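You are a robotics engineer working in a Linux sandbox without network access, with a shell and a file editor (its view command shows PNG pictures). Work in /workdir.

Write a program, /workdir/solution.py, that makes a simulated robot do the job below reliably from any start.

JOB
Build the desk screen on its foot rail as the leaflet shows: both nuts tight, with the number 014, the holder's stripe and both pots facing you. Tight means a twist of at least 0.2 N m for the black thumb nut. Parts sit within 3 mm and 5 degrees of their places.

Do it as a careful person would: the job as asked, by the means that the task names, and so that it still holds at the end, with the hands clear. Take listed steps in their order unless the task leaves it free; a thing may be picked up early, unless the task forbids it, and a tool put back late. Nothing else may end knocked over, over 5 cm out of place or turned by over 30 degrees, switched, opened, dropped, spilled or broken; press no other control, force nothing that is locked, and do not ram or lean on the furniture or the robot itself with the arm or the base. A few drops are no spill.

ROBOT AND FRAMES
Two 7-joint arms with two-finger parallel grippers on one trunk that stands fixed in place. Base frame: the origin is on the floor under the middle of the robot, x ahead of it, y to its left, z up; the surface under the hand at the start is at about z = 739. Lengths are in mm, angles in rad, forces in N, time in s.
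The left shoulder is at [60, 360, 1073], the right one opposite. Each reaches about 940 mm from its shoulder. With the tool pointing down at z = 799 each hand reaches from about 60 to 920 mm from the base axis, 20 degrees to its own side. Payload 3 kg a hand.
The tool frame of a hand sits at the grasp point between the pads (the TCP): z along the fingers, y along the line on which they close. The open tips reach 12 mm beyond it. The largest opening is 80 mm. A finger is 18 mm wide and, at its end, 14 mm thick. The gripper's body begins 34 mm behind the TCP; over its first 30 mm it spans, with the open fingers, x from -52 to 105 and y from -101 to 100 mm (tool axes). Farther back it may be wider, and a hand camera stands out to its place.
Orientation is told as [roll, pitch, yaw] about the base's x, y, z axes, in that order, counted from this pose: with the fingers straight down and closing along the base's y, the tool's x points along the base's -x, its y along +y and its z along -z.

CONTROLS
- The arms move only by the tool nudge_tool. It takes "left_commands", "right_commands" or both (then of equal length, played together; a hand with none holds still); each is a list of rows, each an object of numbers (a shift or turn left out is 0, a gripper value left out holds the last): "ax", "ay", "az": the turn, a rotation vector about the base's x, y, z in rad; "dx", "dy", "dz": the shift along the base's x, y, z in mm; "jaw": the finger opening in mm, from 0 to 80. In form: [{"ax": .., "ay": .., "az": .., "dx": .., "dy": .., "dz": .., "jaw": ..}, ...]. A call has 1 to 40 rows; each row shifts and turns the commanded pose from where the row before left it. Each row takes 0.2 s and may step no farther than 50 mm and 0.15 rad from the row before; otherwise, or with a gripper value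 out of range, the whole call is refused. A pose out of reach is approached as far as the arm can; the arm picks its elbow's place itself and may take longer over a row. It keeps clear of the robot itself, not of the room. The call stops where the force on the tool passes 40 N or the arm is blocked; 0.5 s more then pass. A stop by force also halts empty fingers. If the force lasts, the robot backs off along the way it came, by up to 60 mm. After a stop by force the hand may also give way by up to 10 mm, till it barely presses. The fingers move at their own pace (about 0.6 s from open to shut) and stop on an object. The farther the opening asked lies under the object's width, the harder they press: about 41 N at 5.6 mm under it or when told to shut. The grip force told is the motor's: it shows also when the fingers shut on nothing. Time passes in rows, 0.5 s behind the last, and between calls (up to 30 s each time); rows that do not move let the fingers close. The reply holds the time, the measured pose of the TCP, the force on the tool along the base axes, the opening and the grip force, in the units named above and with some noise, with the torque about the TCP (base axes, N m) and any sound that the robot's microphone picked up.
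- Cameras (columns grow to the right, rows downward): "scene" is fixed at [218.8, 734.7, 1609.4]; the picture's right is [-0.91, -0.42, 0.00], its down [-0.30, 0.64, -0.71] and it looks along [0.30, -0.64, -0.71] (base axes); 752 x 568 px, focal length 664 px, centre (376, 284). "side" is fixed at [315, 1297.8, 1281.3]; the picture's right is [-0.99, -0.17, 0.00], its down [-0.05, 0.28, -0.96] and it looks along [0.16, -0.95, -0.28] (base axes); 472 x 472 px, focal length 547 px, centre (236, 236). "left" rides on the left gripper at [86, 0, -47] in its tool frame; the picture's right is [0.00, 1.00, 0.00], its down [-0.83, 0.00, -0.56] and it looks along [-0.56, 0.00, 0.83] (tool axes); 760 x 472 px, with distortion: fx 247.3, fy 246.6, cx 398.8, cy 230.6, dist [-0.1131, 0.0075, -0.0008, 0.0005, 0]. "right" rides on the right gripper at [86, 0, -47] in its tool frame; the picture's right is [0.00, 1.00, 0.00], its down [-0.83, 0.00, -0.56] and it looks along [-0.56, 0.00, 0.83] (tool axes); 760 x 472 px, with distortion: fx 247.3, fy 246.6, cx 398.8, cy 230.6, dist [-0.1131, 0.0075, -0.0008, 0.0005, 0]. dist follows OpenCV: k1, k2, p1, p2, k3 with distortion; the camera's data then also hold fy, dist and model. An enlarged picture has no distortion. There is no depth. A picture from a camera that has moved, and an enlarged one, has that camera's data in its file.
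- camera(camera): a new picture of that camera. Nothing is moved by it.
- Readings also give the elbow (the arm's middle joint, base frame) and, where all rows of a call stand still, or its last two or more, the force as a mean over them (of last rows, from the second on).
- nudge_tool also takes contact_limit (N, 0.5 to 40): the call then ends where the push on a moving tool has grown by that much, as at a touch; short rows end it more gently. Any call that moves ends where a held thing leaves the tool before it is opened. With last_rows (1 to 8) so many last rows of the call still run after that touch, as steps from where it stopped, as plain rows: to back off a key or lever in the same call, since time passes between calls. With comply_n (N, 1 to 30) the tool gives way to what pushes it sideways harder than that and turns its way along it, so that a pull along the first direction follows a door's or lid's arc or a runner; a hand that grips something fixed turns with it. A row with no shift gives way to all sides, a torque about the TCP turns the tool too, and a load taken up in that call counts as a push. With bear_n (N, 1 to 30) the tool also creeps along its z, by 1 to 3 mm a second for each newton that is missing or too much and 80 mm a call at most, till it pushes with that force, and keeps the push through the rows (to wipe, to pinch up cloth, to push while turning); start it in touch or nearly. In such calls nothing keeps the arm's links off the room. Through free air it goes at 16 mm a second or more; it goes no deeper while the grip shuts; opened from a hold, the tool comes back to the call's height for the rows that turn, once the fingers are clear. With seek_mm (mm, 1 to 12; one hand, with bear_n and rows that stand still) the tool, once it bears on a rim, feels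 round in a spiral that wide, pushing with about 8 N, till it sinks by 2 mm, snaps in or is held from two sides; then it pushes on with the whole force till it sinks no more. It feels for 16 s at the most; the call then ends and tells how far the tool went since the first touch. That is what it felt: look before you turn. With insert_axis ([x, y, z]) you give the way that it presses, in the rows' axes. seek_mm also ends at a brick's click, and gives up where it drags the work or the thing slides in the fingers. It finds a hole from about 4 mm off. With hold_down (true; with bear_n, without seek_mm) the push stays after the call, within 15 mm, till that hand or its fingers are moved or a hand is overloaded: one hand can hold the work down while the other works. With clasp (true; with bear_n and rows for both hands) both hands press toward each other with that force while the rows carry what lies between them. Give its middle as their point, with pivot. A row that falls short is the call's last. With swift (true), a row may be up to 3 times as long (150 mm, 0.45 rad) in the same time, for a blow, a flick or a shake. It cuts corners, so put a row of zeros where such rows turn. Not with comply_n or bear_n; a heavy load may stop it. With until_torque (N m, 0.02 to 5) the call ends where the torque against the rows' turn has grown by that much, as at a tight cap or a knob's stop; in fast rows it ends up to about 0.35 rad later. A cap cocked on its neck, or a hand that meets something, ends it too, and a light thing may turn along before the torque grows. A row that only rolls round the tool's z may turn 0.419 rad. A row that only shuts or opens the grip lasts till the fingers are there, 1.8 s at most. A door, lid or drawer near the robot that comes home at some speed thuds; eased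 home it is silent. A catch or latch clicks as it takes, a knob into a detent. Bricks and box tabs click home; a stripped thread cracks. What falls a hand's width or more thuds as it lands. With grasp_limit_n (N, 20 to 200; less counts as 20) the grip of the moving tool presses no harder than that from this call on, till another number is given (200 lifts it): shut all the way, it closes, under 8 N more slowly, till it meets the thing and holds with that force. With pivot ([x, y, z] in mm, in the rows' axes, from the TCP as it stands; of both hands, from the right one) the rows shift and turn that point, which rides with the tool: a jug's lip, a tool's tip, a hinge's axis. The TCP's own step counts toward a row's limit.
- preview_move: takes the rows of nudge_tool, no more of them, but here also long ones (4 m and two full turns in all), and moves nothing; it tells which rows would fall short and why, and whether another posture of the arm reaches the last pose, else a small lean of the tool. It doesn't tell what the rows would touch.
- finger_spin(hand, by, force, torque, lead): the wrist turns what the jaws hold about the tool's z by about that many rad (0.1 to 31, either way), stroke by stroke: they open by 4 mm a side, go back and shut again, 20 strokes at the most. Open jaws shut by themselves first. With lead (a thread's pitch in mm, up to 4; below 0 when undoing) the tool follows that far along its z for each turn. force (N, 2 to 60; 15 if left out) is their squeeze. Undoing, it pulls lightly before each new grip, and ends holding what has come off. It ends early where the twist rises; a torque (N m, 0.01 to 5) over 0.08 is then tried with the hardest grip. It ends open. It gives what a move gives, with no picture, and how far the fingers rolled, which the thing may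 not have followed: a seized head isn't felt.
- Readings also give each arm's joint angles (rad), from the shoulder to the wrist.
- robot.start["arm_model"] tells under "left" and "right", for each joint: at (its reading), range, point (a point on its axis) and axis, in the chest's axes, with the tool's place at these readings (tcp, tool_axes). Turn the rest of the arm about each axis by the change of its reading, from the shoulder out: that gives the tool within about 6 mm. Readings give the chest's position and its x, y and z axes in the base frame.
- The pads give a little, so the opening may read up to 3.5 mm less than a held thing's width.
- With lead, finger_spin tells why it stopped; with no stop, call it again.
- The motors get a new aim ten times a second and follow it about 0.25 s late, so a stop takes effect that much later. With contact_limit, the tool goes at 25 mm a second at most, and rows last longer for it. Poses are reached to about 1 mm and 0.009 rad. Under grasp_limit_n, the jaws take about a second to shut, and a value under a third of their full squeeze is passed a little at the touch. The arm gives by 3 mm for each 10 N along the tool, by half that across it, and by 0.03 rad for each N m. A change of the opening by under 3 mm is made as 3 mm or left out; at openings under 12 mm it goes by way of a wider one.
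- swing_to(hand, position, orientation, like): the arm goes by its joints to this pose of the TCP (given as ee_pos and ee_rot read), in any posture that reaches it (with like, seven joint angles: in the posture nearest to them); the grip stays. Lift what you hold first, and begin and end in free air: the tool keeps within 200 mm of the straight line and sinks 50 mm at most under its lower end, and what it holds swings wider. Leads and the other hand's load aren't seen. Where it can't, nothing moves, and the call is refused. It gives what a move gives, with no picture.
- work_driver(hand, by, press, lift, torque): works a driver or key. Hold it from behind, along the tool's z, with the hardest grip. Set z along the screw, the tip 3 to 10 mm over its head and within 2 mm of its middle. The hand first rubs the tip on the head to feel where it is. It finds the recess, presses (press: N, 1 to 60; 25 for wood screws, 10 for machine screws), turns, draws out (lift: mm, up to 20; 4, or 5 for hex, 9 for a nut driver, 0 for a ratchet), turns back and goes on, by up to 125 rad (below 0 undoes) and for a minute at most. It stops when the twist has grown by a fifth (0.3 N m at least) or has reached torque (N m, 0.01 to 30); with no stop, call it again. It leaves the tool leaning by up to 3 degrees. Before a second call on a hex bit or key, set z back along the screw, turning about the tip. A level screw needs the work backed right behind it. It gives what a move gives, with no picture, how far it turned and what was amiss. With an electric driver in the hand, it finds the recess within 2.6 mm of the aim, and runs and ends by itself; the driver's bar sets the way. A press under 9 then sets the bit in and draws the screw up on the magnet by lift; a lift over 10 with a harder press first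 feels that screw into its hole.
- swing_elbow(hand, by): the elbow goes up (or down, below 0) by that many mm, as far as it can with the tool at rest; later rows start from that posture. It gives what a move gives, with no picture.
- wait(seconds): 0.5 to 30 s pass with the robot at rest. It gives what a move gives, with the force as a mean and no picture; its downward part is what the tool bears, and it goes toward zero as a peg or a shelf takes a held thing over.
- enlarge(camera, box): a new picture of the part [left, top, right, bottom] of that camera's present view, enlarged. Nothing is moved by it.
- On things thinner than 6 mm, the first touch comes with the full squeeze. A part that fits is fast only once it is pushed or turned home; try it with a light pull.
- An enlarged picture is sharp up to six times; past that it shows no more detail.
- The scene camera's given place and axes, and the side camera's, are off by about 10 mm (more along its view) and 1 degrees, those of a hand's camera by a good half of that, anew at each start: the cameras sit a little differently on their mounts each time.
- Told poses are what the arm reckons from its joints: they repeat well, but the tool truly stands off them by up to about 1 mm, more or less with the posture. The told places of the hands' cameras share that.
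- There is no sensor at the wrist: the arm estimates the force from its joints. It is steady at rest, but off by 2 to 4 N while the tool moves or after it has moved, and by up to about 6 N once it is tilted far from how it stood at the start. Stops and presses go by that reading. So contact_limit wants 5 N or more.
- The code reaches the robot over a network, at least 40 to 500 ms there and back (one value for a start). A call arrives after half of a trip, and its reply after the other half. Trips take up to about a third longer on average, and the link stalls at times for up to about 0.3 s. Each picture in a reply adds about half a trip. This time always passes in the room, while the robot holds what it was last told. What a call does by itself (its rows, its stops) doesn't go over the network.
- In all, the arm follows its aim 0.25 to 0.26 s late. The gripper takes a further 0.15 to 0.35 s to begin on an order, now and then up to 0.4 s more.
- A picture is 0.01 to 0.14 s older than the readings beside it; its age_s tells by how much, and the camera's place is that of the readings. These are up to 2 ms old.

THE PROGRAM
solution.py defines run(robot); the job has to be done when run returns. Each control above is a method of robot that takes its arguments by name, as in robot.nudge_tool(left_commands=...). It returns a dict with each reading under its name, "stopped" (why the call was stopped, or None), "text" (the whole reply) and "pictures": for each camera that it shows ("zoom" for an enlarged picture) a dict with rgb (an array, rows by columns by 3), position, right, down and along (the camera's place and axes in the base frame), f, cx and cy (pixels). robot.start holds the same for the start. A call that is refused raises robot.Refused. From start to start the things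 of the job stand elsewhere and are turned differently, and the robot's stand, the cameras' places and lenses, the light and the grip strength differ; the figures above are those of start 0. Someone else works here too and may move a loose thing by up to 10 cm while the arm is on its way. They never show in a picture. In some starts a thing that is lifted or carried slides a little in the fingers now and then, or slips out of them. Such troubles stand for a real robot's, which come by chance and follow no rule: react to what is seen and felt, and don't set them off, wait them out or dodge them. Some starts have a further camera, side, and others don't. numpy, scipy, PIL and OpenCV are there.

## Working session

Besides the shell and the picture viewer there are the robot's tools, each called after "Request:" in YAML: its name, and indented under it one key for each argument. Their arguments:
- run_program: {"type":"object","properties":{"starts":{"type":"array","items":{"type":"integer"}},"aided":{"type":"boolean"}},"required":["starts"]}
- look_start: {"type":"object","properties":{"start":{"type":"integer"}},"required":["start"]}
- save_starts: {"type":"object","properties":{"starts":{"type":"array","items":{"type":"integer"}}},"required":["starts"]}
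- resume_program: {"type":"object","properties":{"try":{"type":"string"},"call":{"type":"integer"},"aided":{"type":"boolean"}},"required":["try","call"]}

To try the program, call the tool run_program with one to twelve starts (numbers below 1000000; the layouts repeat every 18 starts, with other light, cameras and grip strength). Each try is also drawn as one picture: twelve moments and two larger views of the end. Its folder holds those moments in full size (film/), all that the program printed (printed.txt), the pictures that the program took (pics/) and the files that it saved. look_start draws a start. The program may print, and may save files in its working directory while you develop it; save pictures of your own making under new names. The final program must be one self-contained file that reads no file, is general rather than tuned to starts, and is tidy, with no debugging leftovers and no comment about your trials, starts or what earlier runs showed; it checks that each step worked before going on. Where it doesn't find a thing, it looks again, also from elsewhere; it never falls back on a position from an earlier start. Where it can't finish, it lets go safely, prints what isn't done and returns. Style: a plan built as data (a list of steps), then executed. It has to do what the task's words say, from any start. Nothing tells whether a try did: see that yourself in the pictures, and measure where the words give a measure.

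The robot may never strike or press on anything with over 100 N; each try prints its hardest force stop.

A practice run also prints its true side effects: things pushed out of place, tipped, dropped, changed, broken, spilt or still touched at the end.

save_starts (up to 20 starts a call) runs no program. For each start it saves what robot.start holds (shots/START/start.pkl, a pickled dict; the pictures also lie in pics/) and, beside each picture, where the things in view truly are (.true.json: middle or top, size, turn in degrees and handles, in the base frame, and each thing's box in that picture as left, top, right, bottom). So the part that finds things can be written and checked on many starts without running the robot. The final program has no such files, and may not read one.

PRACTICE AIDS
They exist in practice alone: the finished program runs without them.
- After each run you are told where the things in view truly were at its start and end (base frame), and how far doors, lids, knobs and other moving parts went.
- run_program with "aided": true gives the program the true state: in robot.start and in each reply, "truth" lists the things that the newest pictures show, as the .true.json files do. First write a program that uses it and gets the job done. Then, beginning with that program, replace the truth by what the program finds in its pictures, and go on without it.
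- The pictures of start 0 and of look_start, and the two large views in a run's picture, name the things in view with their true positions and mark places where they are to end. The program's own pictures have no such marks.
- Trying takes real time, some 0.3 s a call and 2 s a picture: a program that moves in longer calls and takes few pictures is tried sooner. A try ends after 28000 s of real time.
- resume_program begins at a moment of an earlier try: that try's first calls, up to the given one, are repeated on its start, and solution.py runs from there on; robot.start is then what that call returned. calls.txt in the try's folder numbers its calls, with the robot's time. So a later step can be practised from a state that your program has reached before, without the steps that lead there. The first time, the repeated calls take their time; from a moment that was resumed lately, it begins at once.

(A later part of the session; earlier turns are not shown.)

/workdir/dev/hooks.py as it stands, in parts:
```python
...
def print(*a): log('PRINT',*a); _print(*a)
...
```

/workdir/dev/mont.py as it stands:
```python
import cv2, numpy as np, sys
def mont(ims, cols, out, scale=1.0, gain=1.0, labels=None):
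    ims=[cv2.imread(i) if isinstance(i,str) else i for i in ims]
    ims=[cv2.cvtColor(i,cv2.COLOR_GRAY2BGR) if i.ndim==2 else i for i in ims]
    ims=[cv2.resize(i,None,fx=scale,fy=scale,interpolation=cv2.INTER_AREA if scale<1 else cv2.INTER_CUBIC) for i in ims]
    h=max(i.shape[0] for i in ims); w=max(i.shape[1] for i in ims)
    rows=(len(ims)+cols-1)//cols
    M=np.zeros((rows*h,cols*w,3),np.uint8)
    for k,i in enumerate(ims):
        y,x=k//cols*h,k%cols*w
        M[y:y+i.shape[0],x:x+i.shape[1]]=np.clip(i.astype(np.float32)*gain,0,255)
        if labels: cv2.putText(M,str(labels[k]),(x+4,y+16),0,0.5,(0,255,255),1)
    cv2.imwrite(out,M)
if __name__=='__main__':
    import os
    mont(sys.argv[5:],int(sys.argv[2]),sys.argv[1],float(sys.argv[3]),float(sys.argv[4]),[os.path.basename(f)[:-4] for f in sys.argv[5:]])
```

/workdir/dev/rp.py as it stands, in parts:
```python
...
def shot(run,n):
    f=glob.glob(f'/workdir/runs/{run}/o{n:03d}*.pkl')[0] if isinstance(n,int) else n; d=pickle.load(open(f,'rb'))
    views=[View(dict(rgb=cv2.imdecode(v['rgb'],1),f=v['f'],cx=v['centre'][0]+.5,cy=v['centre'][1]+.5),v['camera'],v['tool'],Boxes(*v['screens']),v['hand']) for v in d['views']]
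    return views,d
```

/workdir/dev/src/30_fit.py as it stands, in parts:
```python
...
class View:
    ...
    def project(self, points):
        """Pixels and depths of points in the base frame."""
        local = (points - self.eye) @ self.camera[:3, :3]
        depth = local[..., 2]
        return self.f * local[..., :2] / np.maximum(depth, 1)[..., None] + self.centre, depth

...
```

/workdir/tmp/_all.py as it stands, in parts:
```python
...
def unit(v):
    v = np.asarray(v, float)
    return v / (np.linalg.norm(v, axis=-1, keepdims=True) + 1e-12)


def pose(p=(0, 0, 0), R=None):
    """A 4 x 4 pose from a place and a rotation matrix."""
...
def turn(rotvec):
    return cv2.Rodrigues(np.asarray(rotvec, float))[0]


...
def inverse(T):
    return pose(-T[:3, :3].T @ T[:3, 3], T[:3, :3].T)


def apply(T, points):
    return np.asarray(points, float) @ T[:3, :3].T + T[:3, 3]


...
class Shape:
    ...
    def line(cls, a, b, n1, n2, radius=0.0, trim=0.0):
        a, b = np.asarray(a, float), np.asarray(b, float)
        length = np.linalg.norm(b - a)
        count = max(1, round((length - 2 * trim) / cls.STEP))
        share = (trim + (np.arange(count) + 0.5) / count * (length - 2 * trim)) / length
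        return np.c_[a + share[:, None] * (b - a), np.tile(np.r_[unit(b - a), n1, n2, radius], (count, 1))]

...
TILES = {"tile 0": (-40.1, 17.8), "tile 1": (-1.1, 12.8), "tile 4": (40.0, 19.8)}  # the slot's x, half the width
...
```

```bash
cd /workdir; tail -qn1 runs/024_*/log.txt; grep -h "ERR" runs/024_*/log.txt | grep -v "|-*1[78][0-9] " | cut -c1-170 | head -50; echo; grep -h "heard\|REFUSED" runs/024_*/log.txt | cut -c1-60,150-330 | head
```

```text
[2254 c1134] END real 2048 cpu 156
[1564 c828] END real 1453 cpu 108
[1643 c850] END real 1479 cpu 113
[1831 c843] END real 1584 cpu 125
[1781 c890] END real 1587 cpu 125
[1430 c776] END real 1430 cpu 89
[  73 c34]   study post merit 0.48 [  1.6  -1.   -0.    0.   -0.  107.3] low -0.0 ERR(0.1 2.4 -0.9|6 0) o001
[  82 c39]    search merit 0.43 n 666 [ 0.5  0.5 -0.2  1.8 -0.   1.6] sd [0.5 0.1 0.2 1.1 2.9 6.1] ERR(-0.4 1.9 -1.0|6 0)
[1228 c574]   study tile 0 merit 0.63 [-0.8  0.1  0.  -0.  -0.  34.4] low 4.1 ERR(-0.5 -0.1 -0.2|3 0) o036
[  71 c34]   study post merit 0.60 [ -0.7   3.1   0.   -0.   -0.  103.6] low 0.0 ERR(-2.3 -0.7 -0.3|4 0) o001
[ 122 c74]   study caddy merit 0.54 [    1.      0.1     0.5 -3133.7   -21.8    -8.5] low 0.6 ERR(-5.7 7.0 0.1|0 179) o004
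[ 138 c84]   study post merit 0.47 [  -0.2   -2.3   12.7    0.    -0.  -118.7] low 12.7 ERR(1.6 2.2 11.9|-7 0) o005
[ 148 c90]    search merit 0.43 n 439 [ 2.1  1.4  0.   0.6  0.2 52.2] sd [0.3 0.1 0.3 1.  2.7 7.1] ERR(-0.9 2.0 11.9|-4 0)
[  64 c34]   study post merit 0.52 [  -1.2   -2.3    0.    -0.     0.  -127. ] low -0.0 ERR(2.0 -1.2 -1.3|-7 0) o001
[1257 c652]    search merit 0.71 n 399 [  3.1   0.4   0.6 -21.4  -1.4  -1.8] sd [0.3 0.1 0.1 3.  2.9 4.3] ERR(1.4 -3.4 -1.0|-0 1)
[1257 c652]   sight off 4.4 ERR(1.4 -3.4 -1.0|-0 1) shifts [ 0.1  0.1 -0.2] [ 0.2  0.1 -0.4] [-0.6 -1.1 -1.3] o043
[1279 c669]    search merit 0.68 n 395 [-1.8 -5.3  0.7 15.7  2.1 -0.1] sd [0.2 0.1 0.  2.2 2.1 4.4] ERR(-3.1 -4.7 -1.2|0 0)
[1279 c669]   sight off 4.7 ERR(-3.1 -4.7 -1.2|0 0) shifts [ 0.1  0.5 -0.4] [ 0.2  0.1 -0.5] [ 1.2 -0.9 -0.9] o044
[1320 c701]    search merit 0.60 n 148 [  0.1  -5.1  35.5 -36.9  -0.5  -0.3] sd [0.7 0.2 0.1 4.6 2.9 4.9] ERR(-8.3 -6.7 24.4|0 -22)
[1320 c701]   sight off 35.7 ERR(-8.3 -6.7 24.4|0 -22) shifts [-0.3  0.  -0.1] [-0.   0.1 -0.7] [ 1.2 -1.  -0.9] o045
[1334 c711]    search merit 0.68 n 120 [  0.2 -14.2  -0.8 -22.2  -1.8  -0.1] sd [1.2 0.3 0.1 4.7 2.9 5. ] ERR(-21.5 -10.2 18.1|-0 -36)
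[1334 c711]   sight off 14.2 ERR(-21.5 -10.2 18.1|-0 -36) shifts [-0.9 -0.2 -0.1] [-0.5 -0.   0. ] [ 0.6  0.4 -1.5] o046
[1344 c719]    search merit 0.70 n 226 [ -0.1   8.1 -38.7 -30.7  -3.    0.1] sd [0.8 0.5 0.1 3.1 2.4 4.9] ERR(1.9 -6.6 -31.5|-0 -54)
[1344 c719]   sight off 44.9 ERR(1.9 -6.6 -31.5|-0 -54) shifts [-0.7 -0.1  0.5] [-1.4 -0.2  0.5] [ 3.9  1.1 -3.3] o047

[1362 c728]    stop nudge_tool right None F [0.4 1.4 1.3] M 
```

View /workdir/runs/024_start4/film.png

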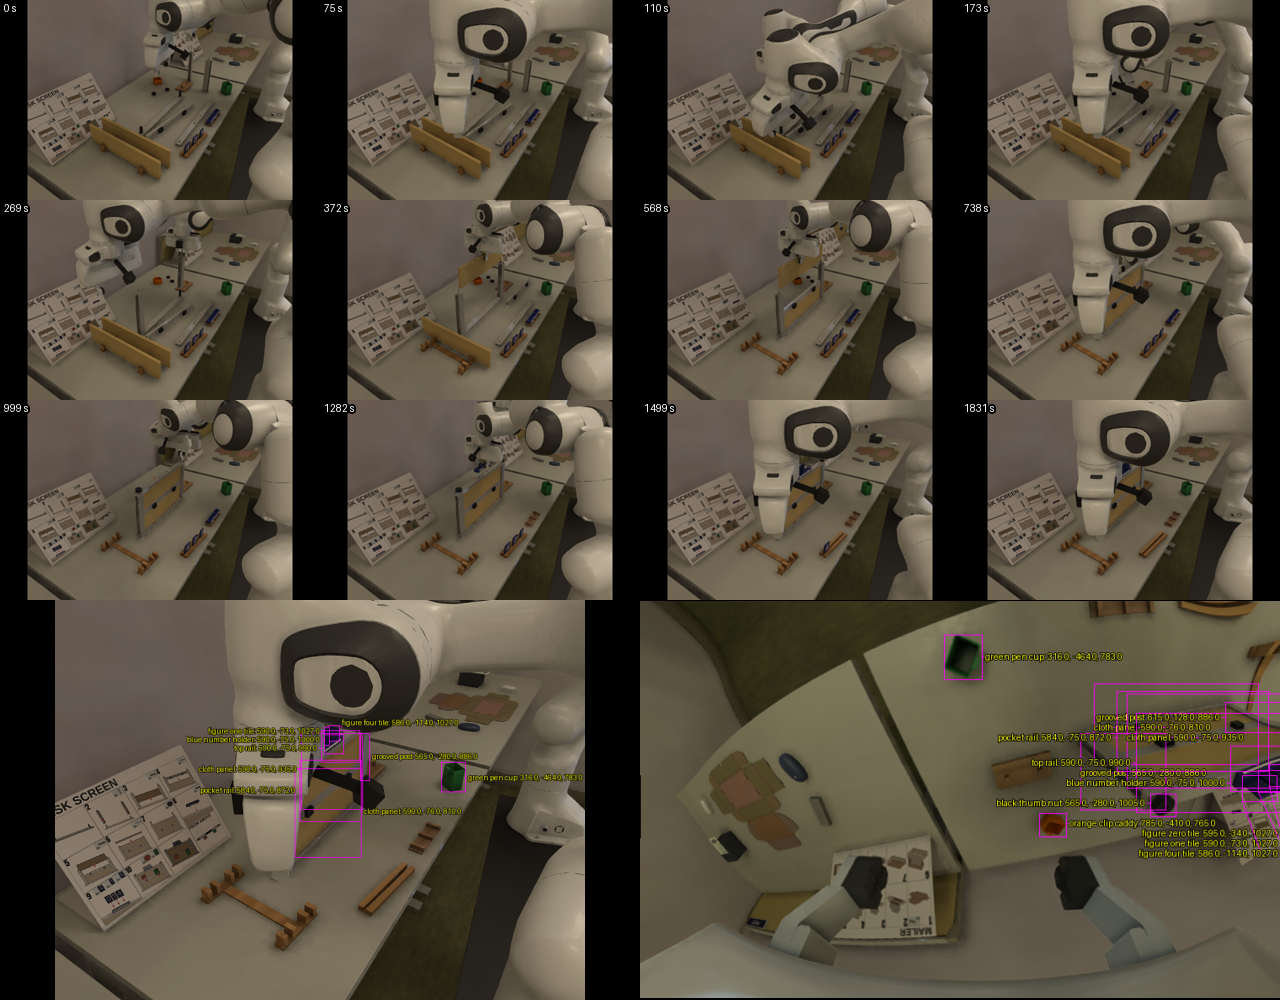

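```bash
cd /workdir; grep -A8 -m1 "MOVE caddy" runs/024_start4/log.txt | cut -c1-260; grep -B6 -A3 -m1 "blocked" runs/024_start0/log.txt | cut -c1-260; sed -n '655,690p' runs/024_start4/calls.txt | cut -c1-260 | grep -v enlarge | tail -22
```

```text
[1554 c684] MOVE caddy real 1351 cpu 80
[1569 c692]    swing right dt 2.3 err 0.26
[1569 c692]    stop swing_to right stopped (right hand): the arm was blocked (forearm on something outside); the commanded po F [ 1.1  0.  -1.1] M [ 20. 130.  50.] w 80.0 the right forearm leant on something, up to 59 N
[1569 c692] PRINT caddy: the right arm stopped: stopped (right hand): the arm was blocked (forearm on something outside); the commanded pose is now the measured one
[1571 c693]    stop swing_to right None F [ 0.8  0.1 -1.3] M [70. 10.  0.] w 80.0 the right forearm leant on something, up to 16 N
[1599 c714] survey o045 size 1.000 table 745.7 [True, True] cup:46[ 313 -467] cay:41[ 783 -408] pod:50[ 591 -439] tid:57[359  83] hot:34[ 325 -158]
[1599 c714] MOVE caddy real 1389 cpu 87
[1611 c717]    stop swing_to right stopped (right hand): the arm was blocked (forearm on something outside); the commanded po F [ 0.6  0.3 -1. ] M [ 10.  70. -20.] w 80.0 the right forearm leant on something, up to 28 N
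[1611 c717] PRINT caddy: the right arm stopped: stopped (right hand): the arm was blocked (forearm on something outside); the commanded pose is now the measured one
[1981 c970] CARRY cup: cup from [ 429. -417.  779.] right w59.2 tilt 0>0 at [ 0.  0. 71.] cost 9.8 to [ 732. -512.] up [0. 0. 1.]
[1990 c974]    search merit 0.58 n 433 [-0.2  1.3  0.2  1.1 -0.8 -3.9] sd [0.1 0.1 0.1 1.7 2.2 2.5] err(-0.4 0.0 -0.0|-0 0)
[1998 c978]   picked w 59.3 F [ 2.2 -1.9 -0.1] o062
[2010 c984]    bring True [-0.4  0.1 -0.1  1.1  1.  -5.7] F [ 1.2 -2.3  1.8] M [140. 140. 200.]
[2012 c985]    bring True [-0.5  1.1  3.4  6.1 -2.   5.3] F [0.6 0.  5.6] M [-150. -110.   60.]
[2015 c987] MOVE cup real 1793 cpu 132
[2019 c989]    stop swing_to right stopped (right hand): the arm was blocked (forearm on something outside); the commanded po F [ 1.5 -1.5  0.3] M [130. 110. -10.] w 80.2 the right forearm leant on something, up to 36 N
[2019 c989] PRINT cup: the right arm stopped: stopped (right hand): the arm was blocked (forearm on something outside); the commanded pose is now the measured one
[2021 c990]    stop swing_to right None F [1.5 0.  1. ] M [-10. 100.  30.] w 80.2 the right forearm leant on something, up to 10 N
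[2049 c1011] survey o063 size 1.057 table 739.1 [True, True] cup:35[ 736 -512] pod:39[ 536 -476] tid:38[351  71] hot!20
665 1523.0 s swing_to
666 1525.6 s swing_to
667 1527.0 s nudge_tool
668 1529.0 s swing_to
669 1531.0 s swing_to
670 1532.1 s nudge_tool
672 1535.3 s swing_to
673 1536.7 s nudge_tool
676 1538.9 s nudge_tool
677 1540.6 s swing_to
678 1543.1 s swing_to
679 1545.0 s nudge_tool
680 1546.3 s nudge_tool
681 1548.5 s nudge_tool
682 1550.6 s nudge_tool
683 1552.0 s nudge_tool
684 1553.5 s nudge_tool
685 1555.0 s nudge_tool
686 1556.8 s nudge_tool
687 1558.7 s swing_to
688 1561.5 s swing_to
689 1563.4 s nudge_tool
```

```bash
cd /workdir; grep "ERR" runs/024_*/log.txt | grep -v "|-*1[78][0-9] " | grep "study" | cut -c1-60,120-170; python3 dev/mont.py tmp/a.png 1 0.9 1 runs/024_start14/o001*.jpg runs/024_start7/o001*.jpg runs/024_start7/o005*.jpg runs/024_start7/o004*.jpg
```

```text
runs/024_start0/log.txt:[  73 c34]   study post merit 0.48 [0.9|6 0) o001
runs/024_start14/log.txt:[1228 c574]   study tile 0 merit 0..2|3 0) o036
runs/024_start4/log.txt:[  71 c34]   study post merit 0.60 [-0.3|4 0) o001
runs/024_start7/log.txt:[ 122 c74]   study caddy merit 0.54 RR(-5.7 7.0 0.1|0 179) o004
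runs/024_start7/log.txt:[ 138 c84]   study post merit 0.47 [ 2.2 11.9|-7 0) o005
runs/024_start9/log.txt:[  64 c34]   study post merit 0.52 [ -1.2 -1.3|-7 0) o001
```

View /workdir/tmp/a.png

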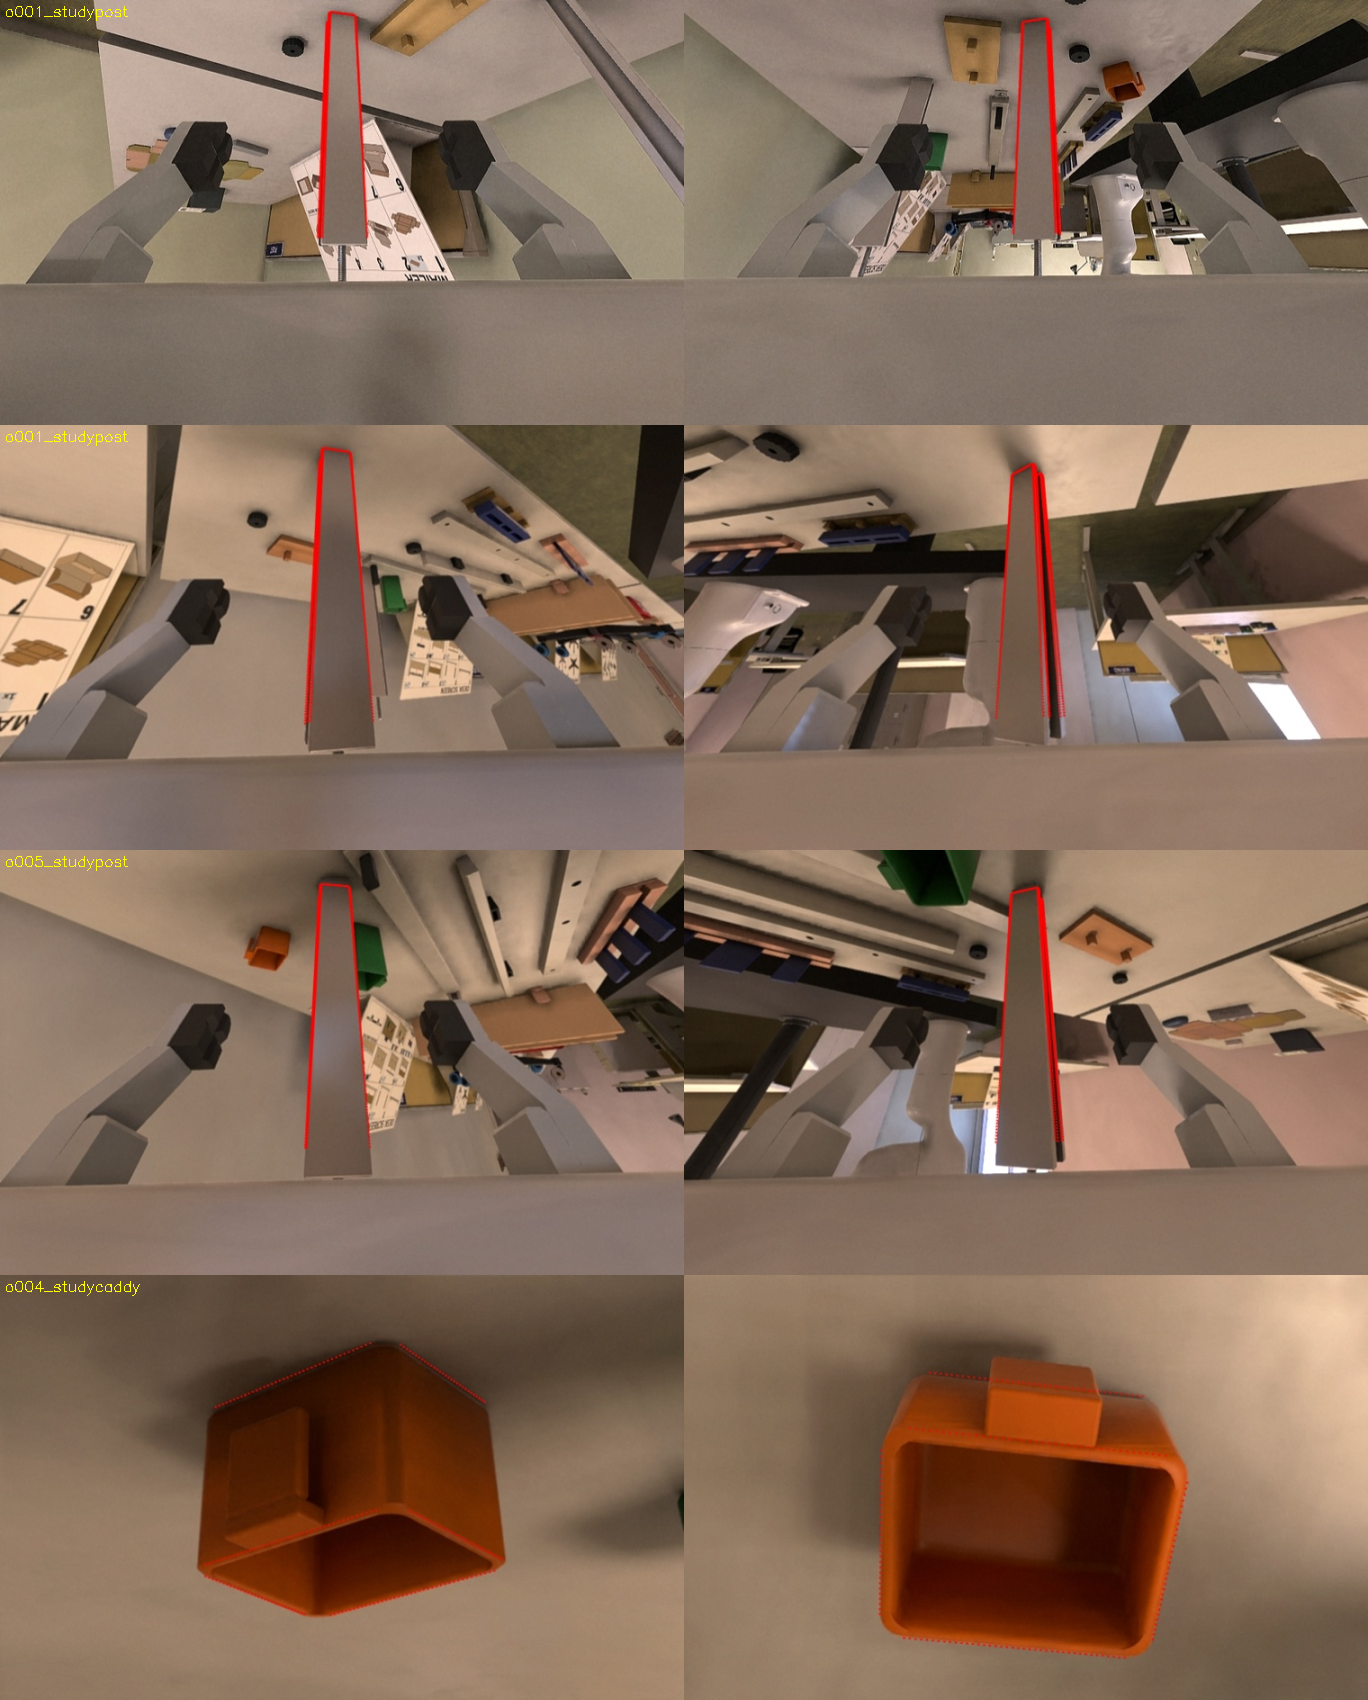

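```bash
cd /workdir; ls runs/024_start14/*tile*.jpg | tr '\n' ' '; python3 dev/mont.py tmp/a.png 1 0.7 1 runs/024_start14/o*studytile*.jpg; python3 dev/mont.py tmp/b.png 1 0.7 1 runs/024_start9/o043*.jpg runs/024_start9/o044*.jpg runs/024_start9/o045*.jpg; awk '/CARRY caddy.*SEAT/{c++} c==1' runs/024_start9/log.txt | head -36 | cut -c1-170 | sed 's/the force on the tool changed by as much as was asked; the//'
```

```text
runs/024_start14/o036_studytile0.jpg runs/024_start14/o037_pretile0.jpg runs/024_start14/o038_sighttile0.jpg runs/024_start14/o039_studytile1.jpg runs/024_start14/o040_pretile1.jpg runs/024_start14/o041_sighttile1.jpg runs/024_start14/o042_sighttile1.jpg runs/024_start14/o043_studytile4.jpg runs/024_start14/o044_pretile4.jpg runs/024_start14/o045_sighttile4.jpg [1224 c629] CARRY caddy: caddy from [ 532. -359.  765.] right w55.3 tilt 23>22 at [  0. -13.  29.] cost 5.6 SEAT
[1230 c634]    search merit 0.70 n 350 [ 0.   1.   0.2  1.8 -0.  -1.1] sd [0.1 0.2 0.1 2.  2.4 3.7] err(0.6 1.3 -0.8|-0 0)
[1237 c638]   picked w 55.4 F [-0.1  1.7  1.1] o042
[1257 c652]    search merit 0.71 n 399 [  3.1   0.4   0.6 -21.4  -1.4  -1.8] sd [0.3 0.1 0.1 3.  2.9 4.3] ERR(1.4 -3.4 -1.0|-0 1)
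[1257 c652]   sight off 4.4 ERR(1.4 -3.4 -1.0|-0 1) shifts [ 0.1  0.1 -0.2] [ 0.2  0.1 -0.4] [-0.6 -1.1 -1.3] o043
[1259 c653]    bring True [ 0.2 -0.8 -0.1 -6.   3.6  4.1] F [-0.4  0.8  0.4] M [ -80.  100. -170.]
[1266 c658]    bring True [-0.1  0.2  0.3  5.  -0.9 -4.9] F [0.4 0.7 0.3] M [ -80.  320. -120.]
[1268 c659]    stop nudge_tool right stopped in row 6 (right hand):   F [0.2 0.2 0.9] M [ -40.  160. -200.] w 55
[1268 c659]    bring False [ 0.9  1.1 10.3 12.   0.9 -5.1] F [0.2 0.2 0.9] M [ -40.  160. -200.]
[1268 c659]   slide_in False [ 0.9  1.1 18.1 12.   0.9 -5.1]
[1279 c669]    search merit 0.68 n 395 [-1.8 -5.3  0.7 15.7  2.1 -0.1] sd [0.2 0.1 0.  2.2 2.1 4.4] ERR(-3.1 -4.7 -1.2|0 0)
[1279 c669]   sight off 4.7 ERR(-3.1 -4.7 -1.2|0 0) shifts [ 0.1  0.5 -0.4] [ 0.2  0.1 -0.5] [ 1.2 -0.9 -0.9] o044
[1280 c670]    bring True [ 0.3 -0.2  0.2 -1.3  0.  -4.6] F [0.6 1.7 1.6] M [-260.  230. -220.]
[1288 c675]    bring True [-0.9  0.3 10.4 14.7  1.9  2.2] F [-5.3 -2.7 13.1] M [-200. -120. -210.]
[1290 c676]    stop nudge_tool right stopped in row 7 (right hand):   F [-0.8  1.   1.9] M [-160.  150. -210.] w
[1290 c676]    bring False [-0.8 -0.6 12.8  2.7  1.9 -1.8] F [-0.8  1.   1.9] M [-160.  150. -210.]
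[1290 c676]   slide_in False [-0.8 -0.6 20.6  2.7  1.9 -1.8]
[1292 c678]    bring True [ 0.   0.   0.1  2.7  0.  -1.6] F [-4.3 -0.6  0.7] M [-60.  40. -90.]
[1294 c679]    stop nudge_tool right stopped in row 5 (right hand):   F [-3.   1.  -0.4] M [-170.   90. -150.] w
[1294 c679]    bring False [-0.2 -0.  12.9  3.7  0.  -0.6] F [-3.   1.  -0.4] M [-170.   90. -150.]
[1294 c679]   slide_in False [-0.2 -0.  20.8  3.7  0.  -0.6]
[1296 c681]    bring True [-0.7 -0.2  0.1 -5.3 -2.8  5.3] F [-3.1 -0.2  2.3] M [-150.  150. -140.]
[1298 c682]    stop nudge_tool right stopped in row 4 (right hand):   F [-3.1 -0.7  1.9] M [-140.  230. -170.] w
[1298 c682]    bring False [-0.4 -0.2 12.9  0.7 -2.7  5.3] F [-3.1 -0.7  1.9] M [-140.  230. -170.]
[1298 c682]   slide_in False [-0.4 -0.2 20.7  0.7 -2.7  5.3]
[1300 c684]    bring True [-1.1 -1.1  1.9  3.7 -0.9  0.1] F [-5.1  1.   2.5] M [-270.  250.  -20.]
[1301 c685]    stop nudge_tool right stopped in row 4 (right hand):   F [-5.9 -0.5  0.5] M [-80. 100.  30.] w 55
[1301 c685]    bring False [-0.6 -0.7 13.2  8.7  1.9  1.2] F [-5.9 -0.5  0.5] M [-80. 100.  30.]
[1301 c685]   slide_in False [-0.6 -0.7 21.   8.7  1.9  1.2]
[1304 c687]    bring True [-0.2  1.5  0.9 -5.3  4.6  1.4] F [-1.3  1.2  1.1] M [-220.  280.  -60.]
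[1305 c688]    stop nudge_tool right stopped in row 5 (right hand):   F [0.2 1.  1.5] M [-90. 350.  20.] w 55.4 
[1305 c688]    bring False [-0.1  1.3 12.9  2.7  3.7 -3. ] F [0.2 1.  1.5] M [-90. 350.  20.]
[1305 c688]   slide_in False [-0.1  1.3 20.7  2.7  3.7 -3. ]
[1306 c689] PRINT caddy: the caddy doesn't go in
[1306 c689] MOVE caddy real 1252 cpu 82
```

View /workdir/tmp/a.png

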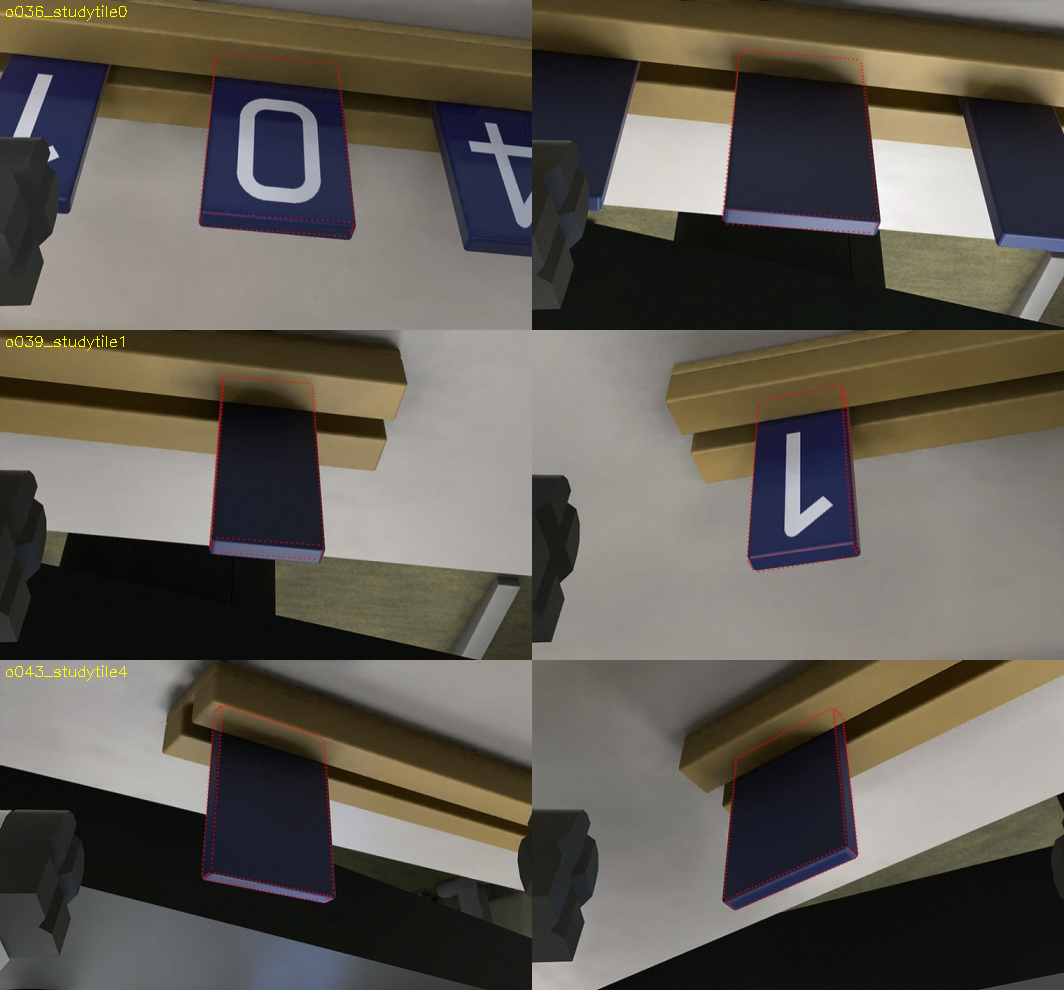

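View /workdir/tmp/b.png

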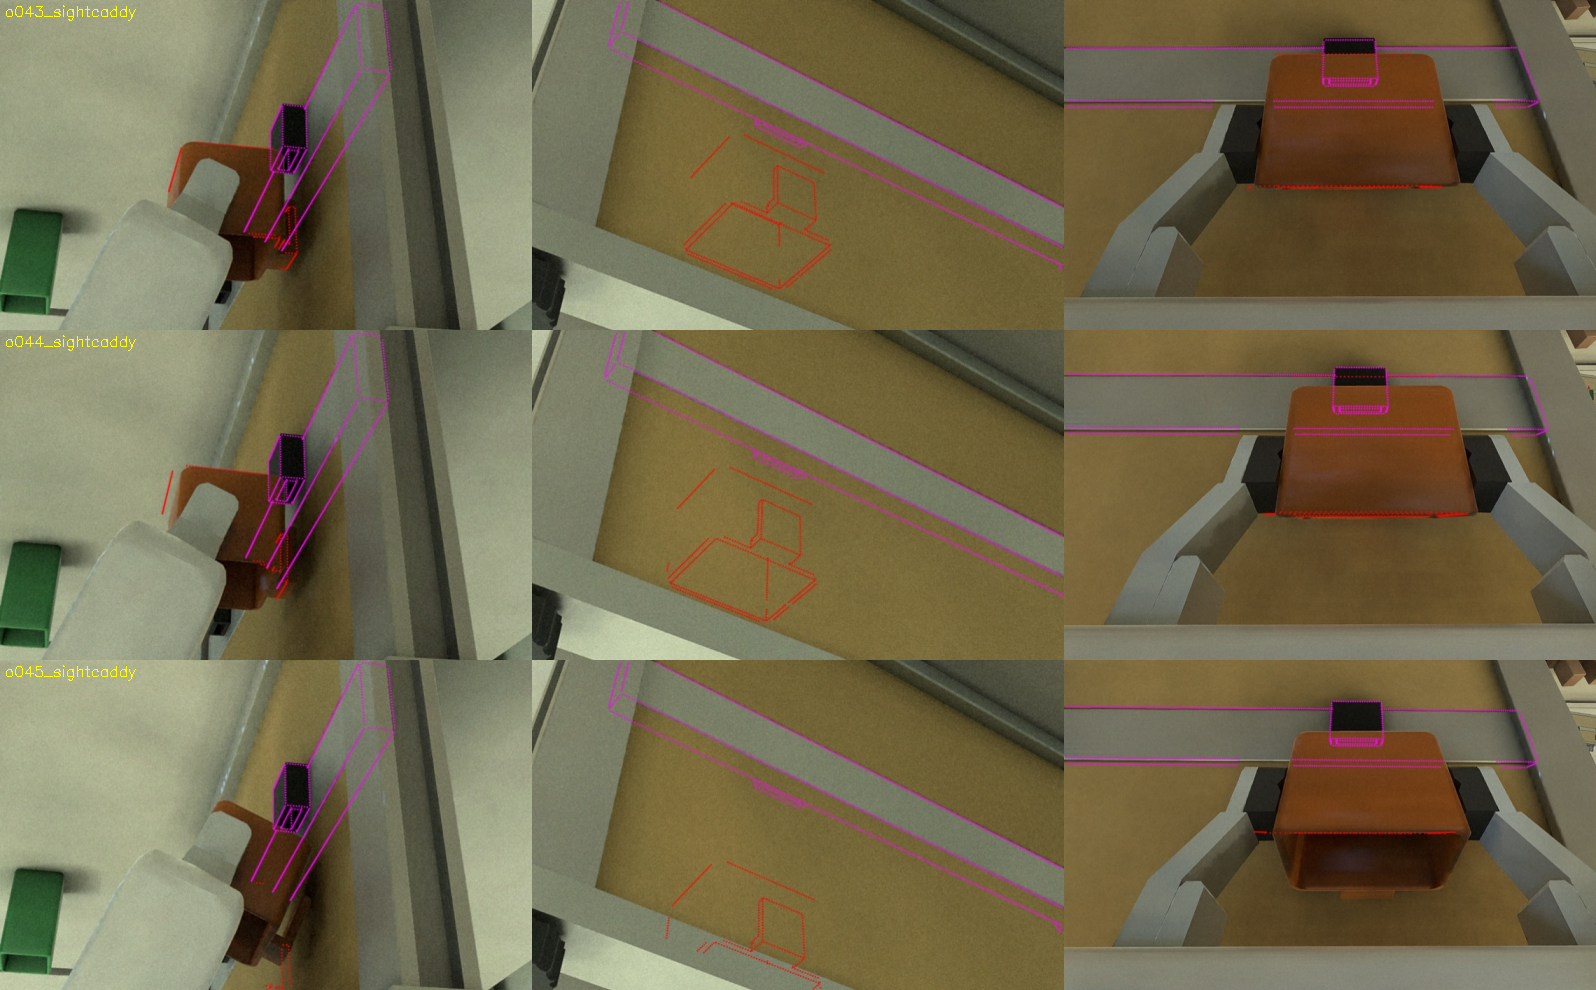

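```bash
cd /workdir/dev; python3 - <<'P'
from rp import *
ims=[]
for kind in TILES:
  acc=[]
  for f in sorted(glob.glob('../runs/024_*/o*_s*%s.pkl'%kind.replace(' ',''))):
    run=f.split('/')[2]; views,d=shot(run,f); s=d['after']['size']
    if 'study' in f: continue
    T=[T for k,T,_,_ in d['after']['parts'] if k==kind][0]
    for v in views:
        for S in (T,T@pose(R=turn(np.pi*Z))):
            if unit(apply(inverse(S),v.eye))[1]<-0.5:
                zz,xx=np.mgrid[56:-4:-0.125,-24:24:0.125]; P=apply(S,np.stack([xx*s,0*xx-3,zz*s],-1)); px,_=v.project(P)
                im=cv2.remap(v.rgb,px.astype(np.float32),None,cv2.INTER_LINEAR); c=im[100:330,130:250,0]
                if np.percentile(c,95)>2.5*np.percentile(c,30) and np.percentile(c,95)>90: acc.append(im*(200/np.percentile(c,97)))
  print(kind,len(acc))
  for im in acc[:3]:
    im=np.clip(im[...,::-1],0,255).astype(np.uint8).copy()
    for z in range(0,56,10): cv2.line(im,(0,int((56-z)*8)),(400,int((56-z)*8)),(0,255,0),1)
    for x in range(-20,21,10): cv2.line(im,(int((x+24)*8),0),(int((x+24)*8),500),(0,255,0),1)
    ims.append(im)
mont(ims,5,'../tmp/a.png',0.8)
P
cd ..; grep -h "sight off" runs/024_*/log.txt | sed 's/.*sight off \([0-9.]*\).*/\1/' | sort -n | tr '\n' ' '; for f in runs/024_start7 runs/024_start1; do grep -B4 "isn't between" $f/log.txt | cut -c1-200; done; grep -B2 "isn't where" runs/024_start14/log.txt | cut -c1-200
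```

```text
tile 0 7
tile 1 6
tile 4 2
0.4 0.5 0.5 0.7 0.8 0.8 0.8 0.8 0.8 0.8 0.8 0.8 0.8 0.9 0.9 0.9 0.9 1.0 1.0 1.0 1.0 1.1 1.1 1.1 1.1 1.1 1.2 1.2 1.2 1.2 1.2 1.2 1.2 1.2 1.3 1.3 1.3 1.3 1.3 1.4 1.4 1.4 1.4 1.4 1.5 1.5 1.5 1.5 1.5 1.6 1.6 1.6 1.6 1.6 1.6 1.6 1.7 1.7 1.7 1.7 1.7 1.7 1.7 1.7 1.8 1.8 1.9 1.9 1.9 1.9 1.9 2.0 2.1 2.1 2.1 2.2 2.2 2.2 2.2 2.4 2.4 2.4 2.4 2.5 2.5 2.5 2.6 2.6 2.7 2.8 2.9 3.0 3.1 3.5 4.0 4.3 4.4 4.6 4.7 9.8 11.1 13.9 14.2 16.3 16.9 17.6 19.8 19.9 35.7 44.9 [ 138 c84] CARRY right post: post from [ 670. -153.  863.] right w25.4 tilt 0>0 at [ -0.   0. 232.] cost 9.4 to [ 470. -304.] up [0. 0. 1.]
[ 148 c90]    search merit 0.43 n 439 [ 2.1  1.4  0.   0.6  0.2 52.2] sd [0.3 0.1 0.3 1.  2.7 7.1] ERR(-0.9 2.0 11.9|-4 0)
[ 154 c94]    stop nudge_tool right stopped in row 3 (right hand): the held thing left the tool; the commanded pose is now the F [ 0.   3.5 -0.1] M [-300.   50.   90.] w 5.9 
[ 154 c94]   picked w 5.9 F [ 0.   3.5 -0.1] o006
[ 154 c94] PRINT right post: the post isn't between the fingers as it should be
--
[1665 c809]   study cup merit 0.69 [-0.9  1.1  0.   0.  -0.  -0.7] low 0.0 err(0.1 0.6 -0.3|-0 0) o051
[1665 c809] CARRY cup: cup from [ 452. -493.  773.] right w59.2 tilt 23>23 at [  0. -14.  70.] cost 5.1 SEAT
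[1672 c814]    search merit 0.68 n 377 [ 0.4  1.3  0.3  2.3 -1.   5.8] sd [0.1 0.2 0.1 1.7 2.4 3.8] err(1.4 0.5 0.1|0 0)
[1679 c818]   picked w 53.8 F [ 0.   2.  -1.8] o052
[1679 c818] PRINT cup: the cup isn't between the fingers as it should be
[ 415 c264] CARRY upper panel: panel from [689. 350. 799.] left w12.2 tilt 0>0 at [-0.  0. 81.] cost 3.3 SEAT
[ 423 c268]    search merit 0.68 n 182 [-0.  -0.6 -0.4 -0.  -0.2 -2.4] sd [3.  0.2 0.4 3.  2.9 1. ] err(-0.9 -0.0 -0.5|-0 0)
[ 430 c272]   picked w 12.3 F [ 0.5  1.2 -0.2] o017
[ 431 c273]    stop nudge_tool left stopped in row 4 (left hand): the held thing left the tool; the commanded pose is now the  F [-1.   0.4  1.8] M [-220. -160. -110.] w 0.0 
[ 431 c273] PRINT upper panel: the panel isn't between the fingers as it should be
[ 613 c366] MOVE left nut real 578 cpu 63
[ 632 c378]   study nut merit 0.17 [ -0.3   0.4   0.   -0.   -0.  -41. ] low 0.0 err(0.7 -0.0 -0.5|0 0) o023
[ 632 c378] PRINT left nut: the nut isn't where it was
```

View /workdir/tmp/a.png

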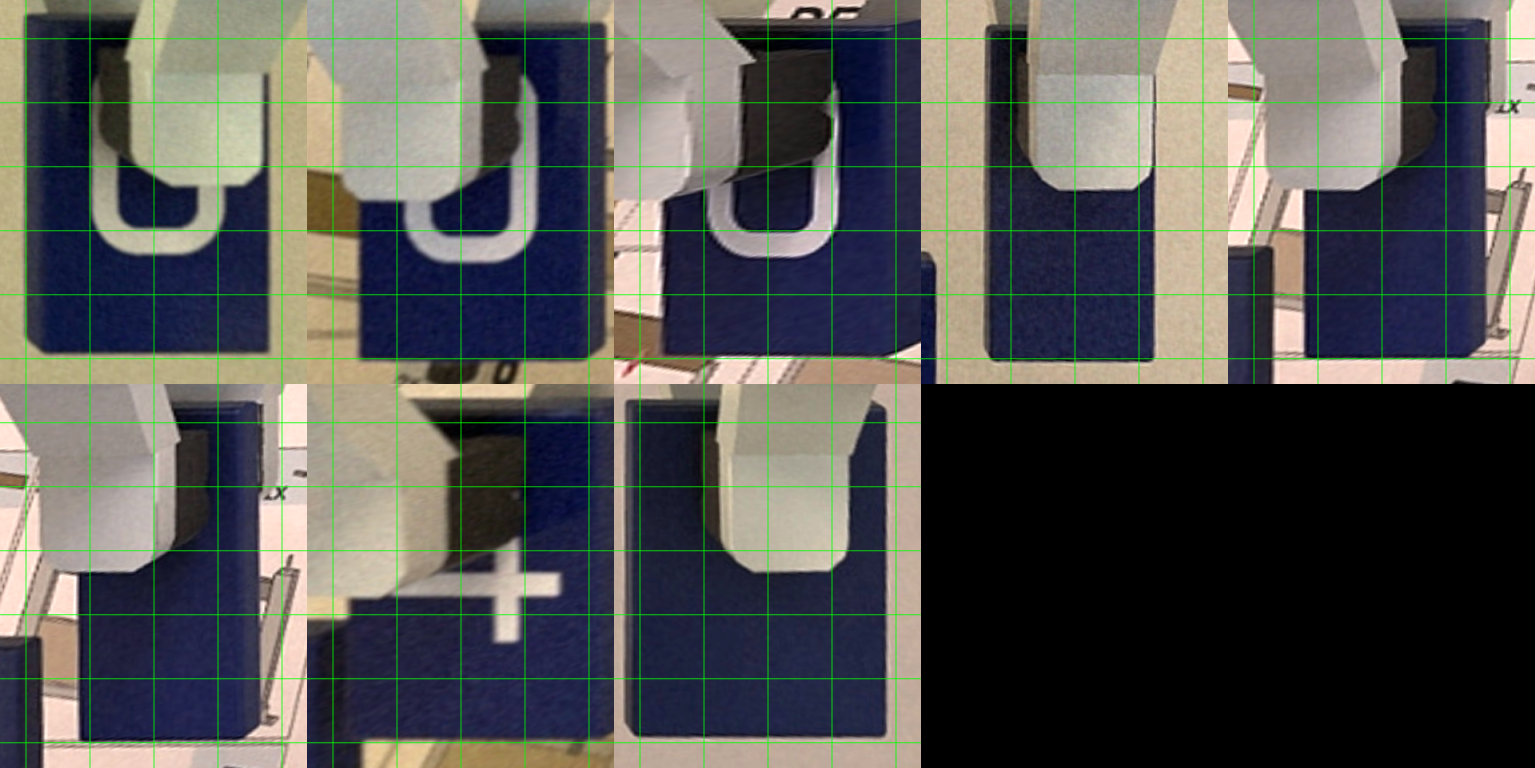

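```bash
cd /workdir/dev; python3 - <<'P'
from rp import *
ims=[]
for kind in TILES:
  acc=[]
  for f in sorted(glob.glob('../runs/024_*/o*_study%s.pkl'%kind.replace(' ',''))):
    run=f.split('/')[2]; views,d=shot(run,f); s=d['after']['size']; n=int(f.split('/')[3][1:4])
    T=[T for k,T,_,_ in shot(run,n+1)[1]['world']['parts'] if k==kind][0]
    for v in views:
        for S in (T,T@pose(R=turn(np.pi*Z))):
            if unit(apply(inverse(S),v.eye))[1]<-0.4:
                zz,xx=np.mgrid[56:-4:-0.125,-24:24:0.125]; P=apply(S,np.stack([xx*s,0*xx-3,zz*s],-1)); px,_=v.project(P)
                im=cv2.remap(v.rgb,px.astype(np.float32),None,cv2.INTER_LINEAR); c=im[100:330,130:250,0]
                if np.percentile(c,95)>2.5*np.percentile(c,30) and np.percentile(c,95)>70: acc.append(im*(200/np.percentile(c,97)))
  print(kind,len(acc))
  for im in [np.mean(acc,0)]:
    im=np.clip(im[...,::-1],0,255).astype(np.uint8).copy()
    for z in range(0,56,10): cv2.line(im,(0,int((56-z)*8)),(400,int((56-z)*8)),(0,255,0),1)
    for x in range(-20,21,10): cv2.line(im,(int((x+24)*8),0),(int((x+24)*8),500),(0,255,0),1)
    ims.append(im)
mont(ims,3,'../tmp/a.png',1)
P
cd ..; grep -B1 -E "sight off (9\.|[1-9][0-9]\.)" runs/024_start{0,1,4,7,14}/log.txt | cut -c10-190
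```

```text
tile 0 3
tile 1 4
tile 4 1
start0/log.txt-[ 630 c352]    search merit 0.67 n 832 [ -0.4   0.2  -1.   -4.9 -79.1   3.8] sd [0.1 0.1 0.1 2.8 0.7 0.9] err(-0.2 1.5 -0.7|-1 0)
start0/log.txt:[ 630 c352]   sight off 19.8 err(-0.2 1.5 -0.7|-1 0) shifts [ 1.9 -0.3 -1.1] [-0.7  1.5 -1. ] [-0. -0.  0.] o023

start0/log.txt-[ 704 c398]    search merit 0.64 n 844 [  1.3   1.2   0.   -3.3 -57.4  -2.8] sd [0.1 0.2 0.2 3.8 1.2 1.6] err(-0.1 1.3 0.1|-0 0)
start0/log.txt:[ 704 c398]   sight off 13.9 err(-0.1 1.3 0.1|-0 0) shifts [ 2.2 -0.7 -1.1] [-0.2  0.6 -0.8] [-0.  0.  0.] o025

start0/log.txt-[ 750 c426]    search merit 0.70 n 827 [ -0.3   0.6  -0.4   4.7 -82.    4.8] sd [0.1 0.2 0.2 3.7 1.  1.4] err(0.1 1.3 -0.4|-1 0)
start0/log.txt:[ 750 c426]   sight off 19.9 err(0.1 1.3 -0.4|-1 0) shifts [ 0.5 -0.2 -0.3] [-1.1  1.3 -0.8] [-0.  0.  0.] o027

start0/log.txt-[ 823 c472]    search merit 0.64 n 880 [  0.7   0.7  -0.3  -0.5 -70.    0.5] sd [0.1 0.2 0.1 3.6 0.7 1.1] err(-0.1 1.0 -0.3|0 0)
start0/log.txt:[ 823 c472]   sight off 16.9 err(-0.1 1.0 -0.3|0 0) shifts [ 1.5 -0.8 -1. ] [-0.6  0.9 -0.7] [-0.  0.  0.] o029

start0/log.txt-[ 869 c500]    search merit 0.66 n 873 [  0.3   0.4  -0.5   0.5 -72.   -4.1] sd [0.1 0.1 0.  2.4 0.3 0.6] err(-0.1 0.6 -0.3|-0 -0)
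start0/log.txt:[ 869 c500]   sight off 17.6 err(-0.1 0.6 -0.3|-0 -0) shifts [ 0.6 -0.3 -0.5] [-0.8  1.2 -0.8] [0. 0. 0.] o031

start1/log.txt-[ 656 c420]    search merit 0.57 n 349 [  0.1   0.7 -10.    6.5  -2.1  -0.1] sd [0.1 0.1 0.1 5.5 4.5 5. ] err(0.2 -0.1 -0.4|0 0)
start1/log.txt:[ 656 c420]   sight off 9.8 err(0.2 -0.1 -0.4|0 0) shifts [0.  0.6 0.9] [-0.1  0.5  0.6] [0.1 0.9 0.4] o027

start4/log.txt-[ 674 c383]    search merit 0.70 n 831 [ 0.1  0.2 -0.2  1.4 71.6  4. ] sd [0.1 0.1 0.1 2.4 0.6 0.8] err(0.0 0.4 -0.2|0 -0)
start4/log.txt:[ 674 c383]   sight off 16.3 err(0.0 0.4 -0.2|0 -0) shifts [-0.4 -0.2 -0.2] [-0.7 -0.  -0.1] [-0.  0.  0.] o025

start14/log.txt-[1535 c780]    search merit 0.63 n 548 [ -0.6   1.9   3.6 207.5  -1.3   3.5] sd [0.1 0.1 0.  2.3 2.7 3.1] err(-0.3 -2.0 -0.6|-0 -0)
start14/log.txt:[1535 c780]   sight off 11.1 err(-0.3 -2.0 -0.6|-0 -0) shifts [-1.  -0.2 -0.3] [-0.7 -0.1 -0.9] [ 0.3 -1.3 -0.7] o051
```

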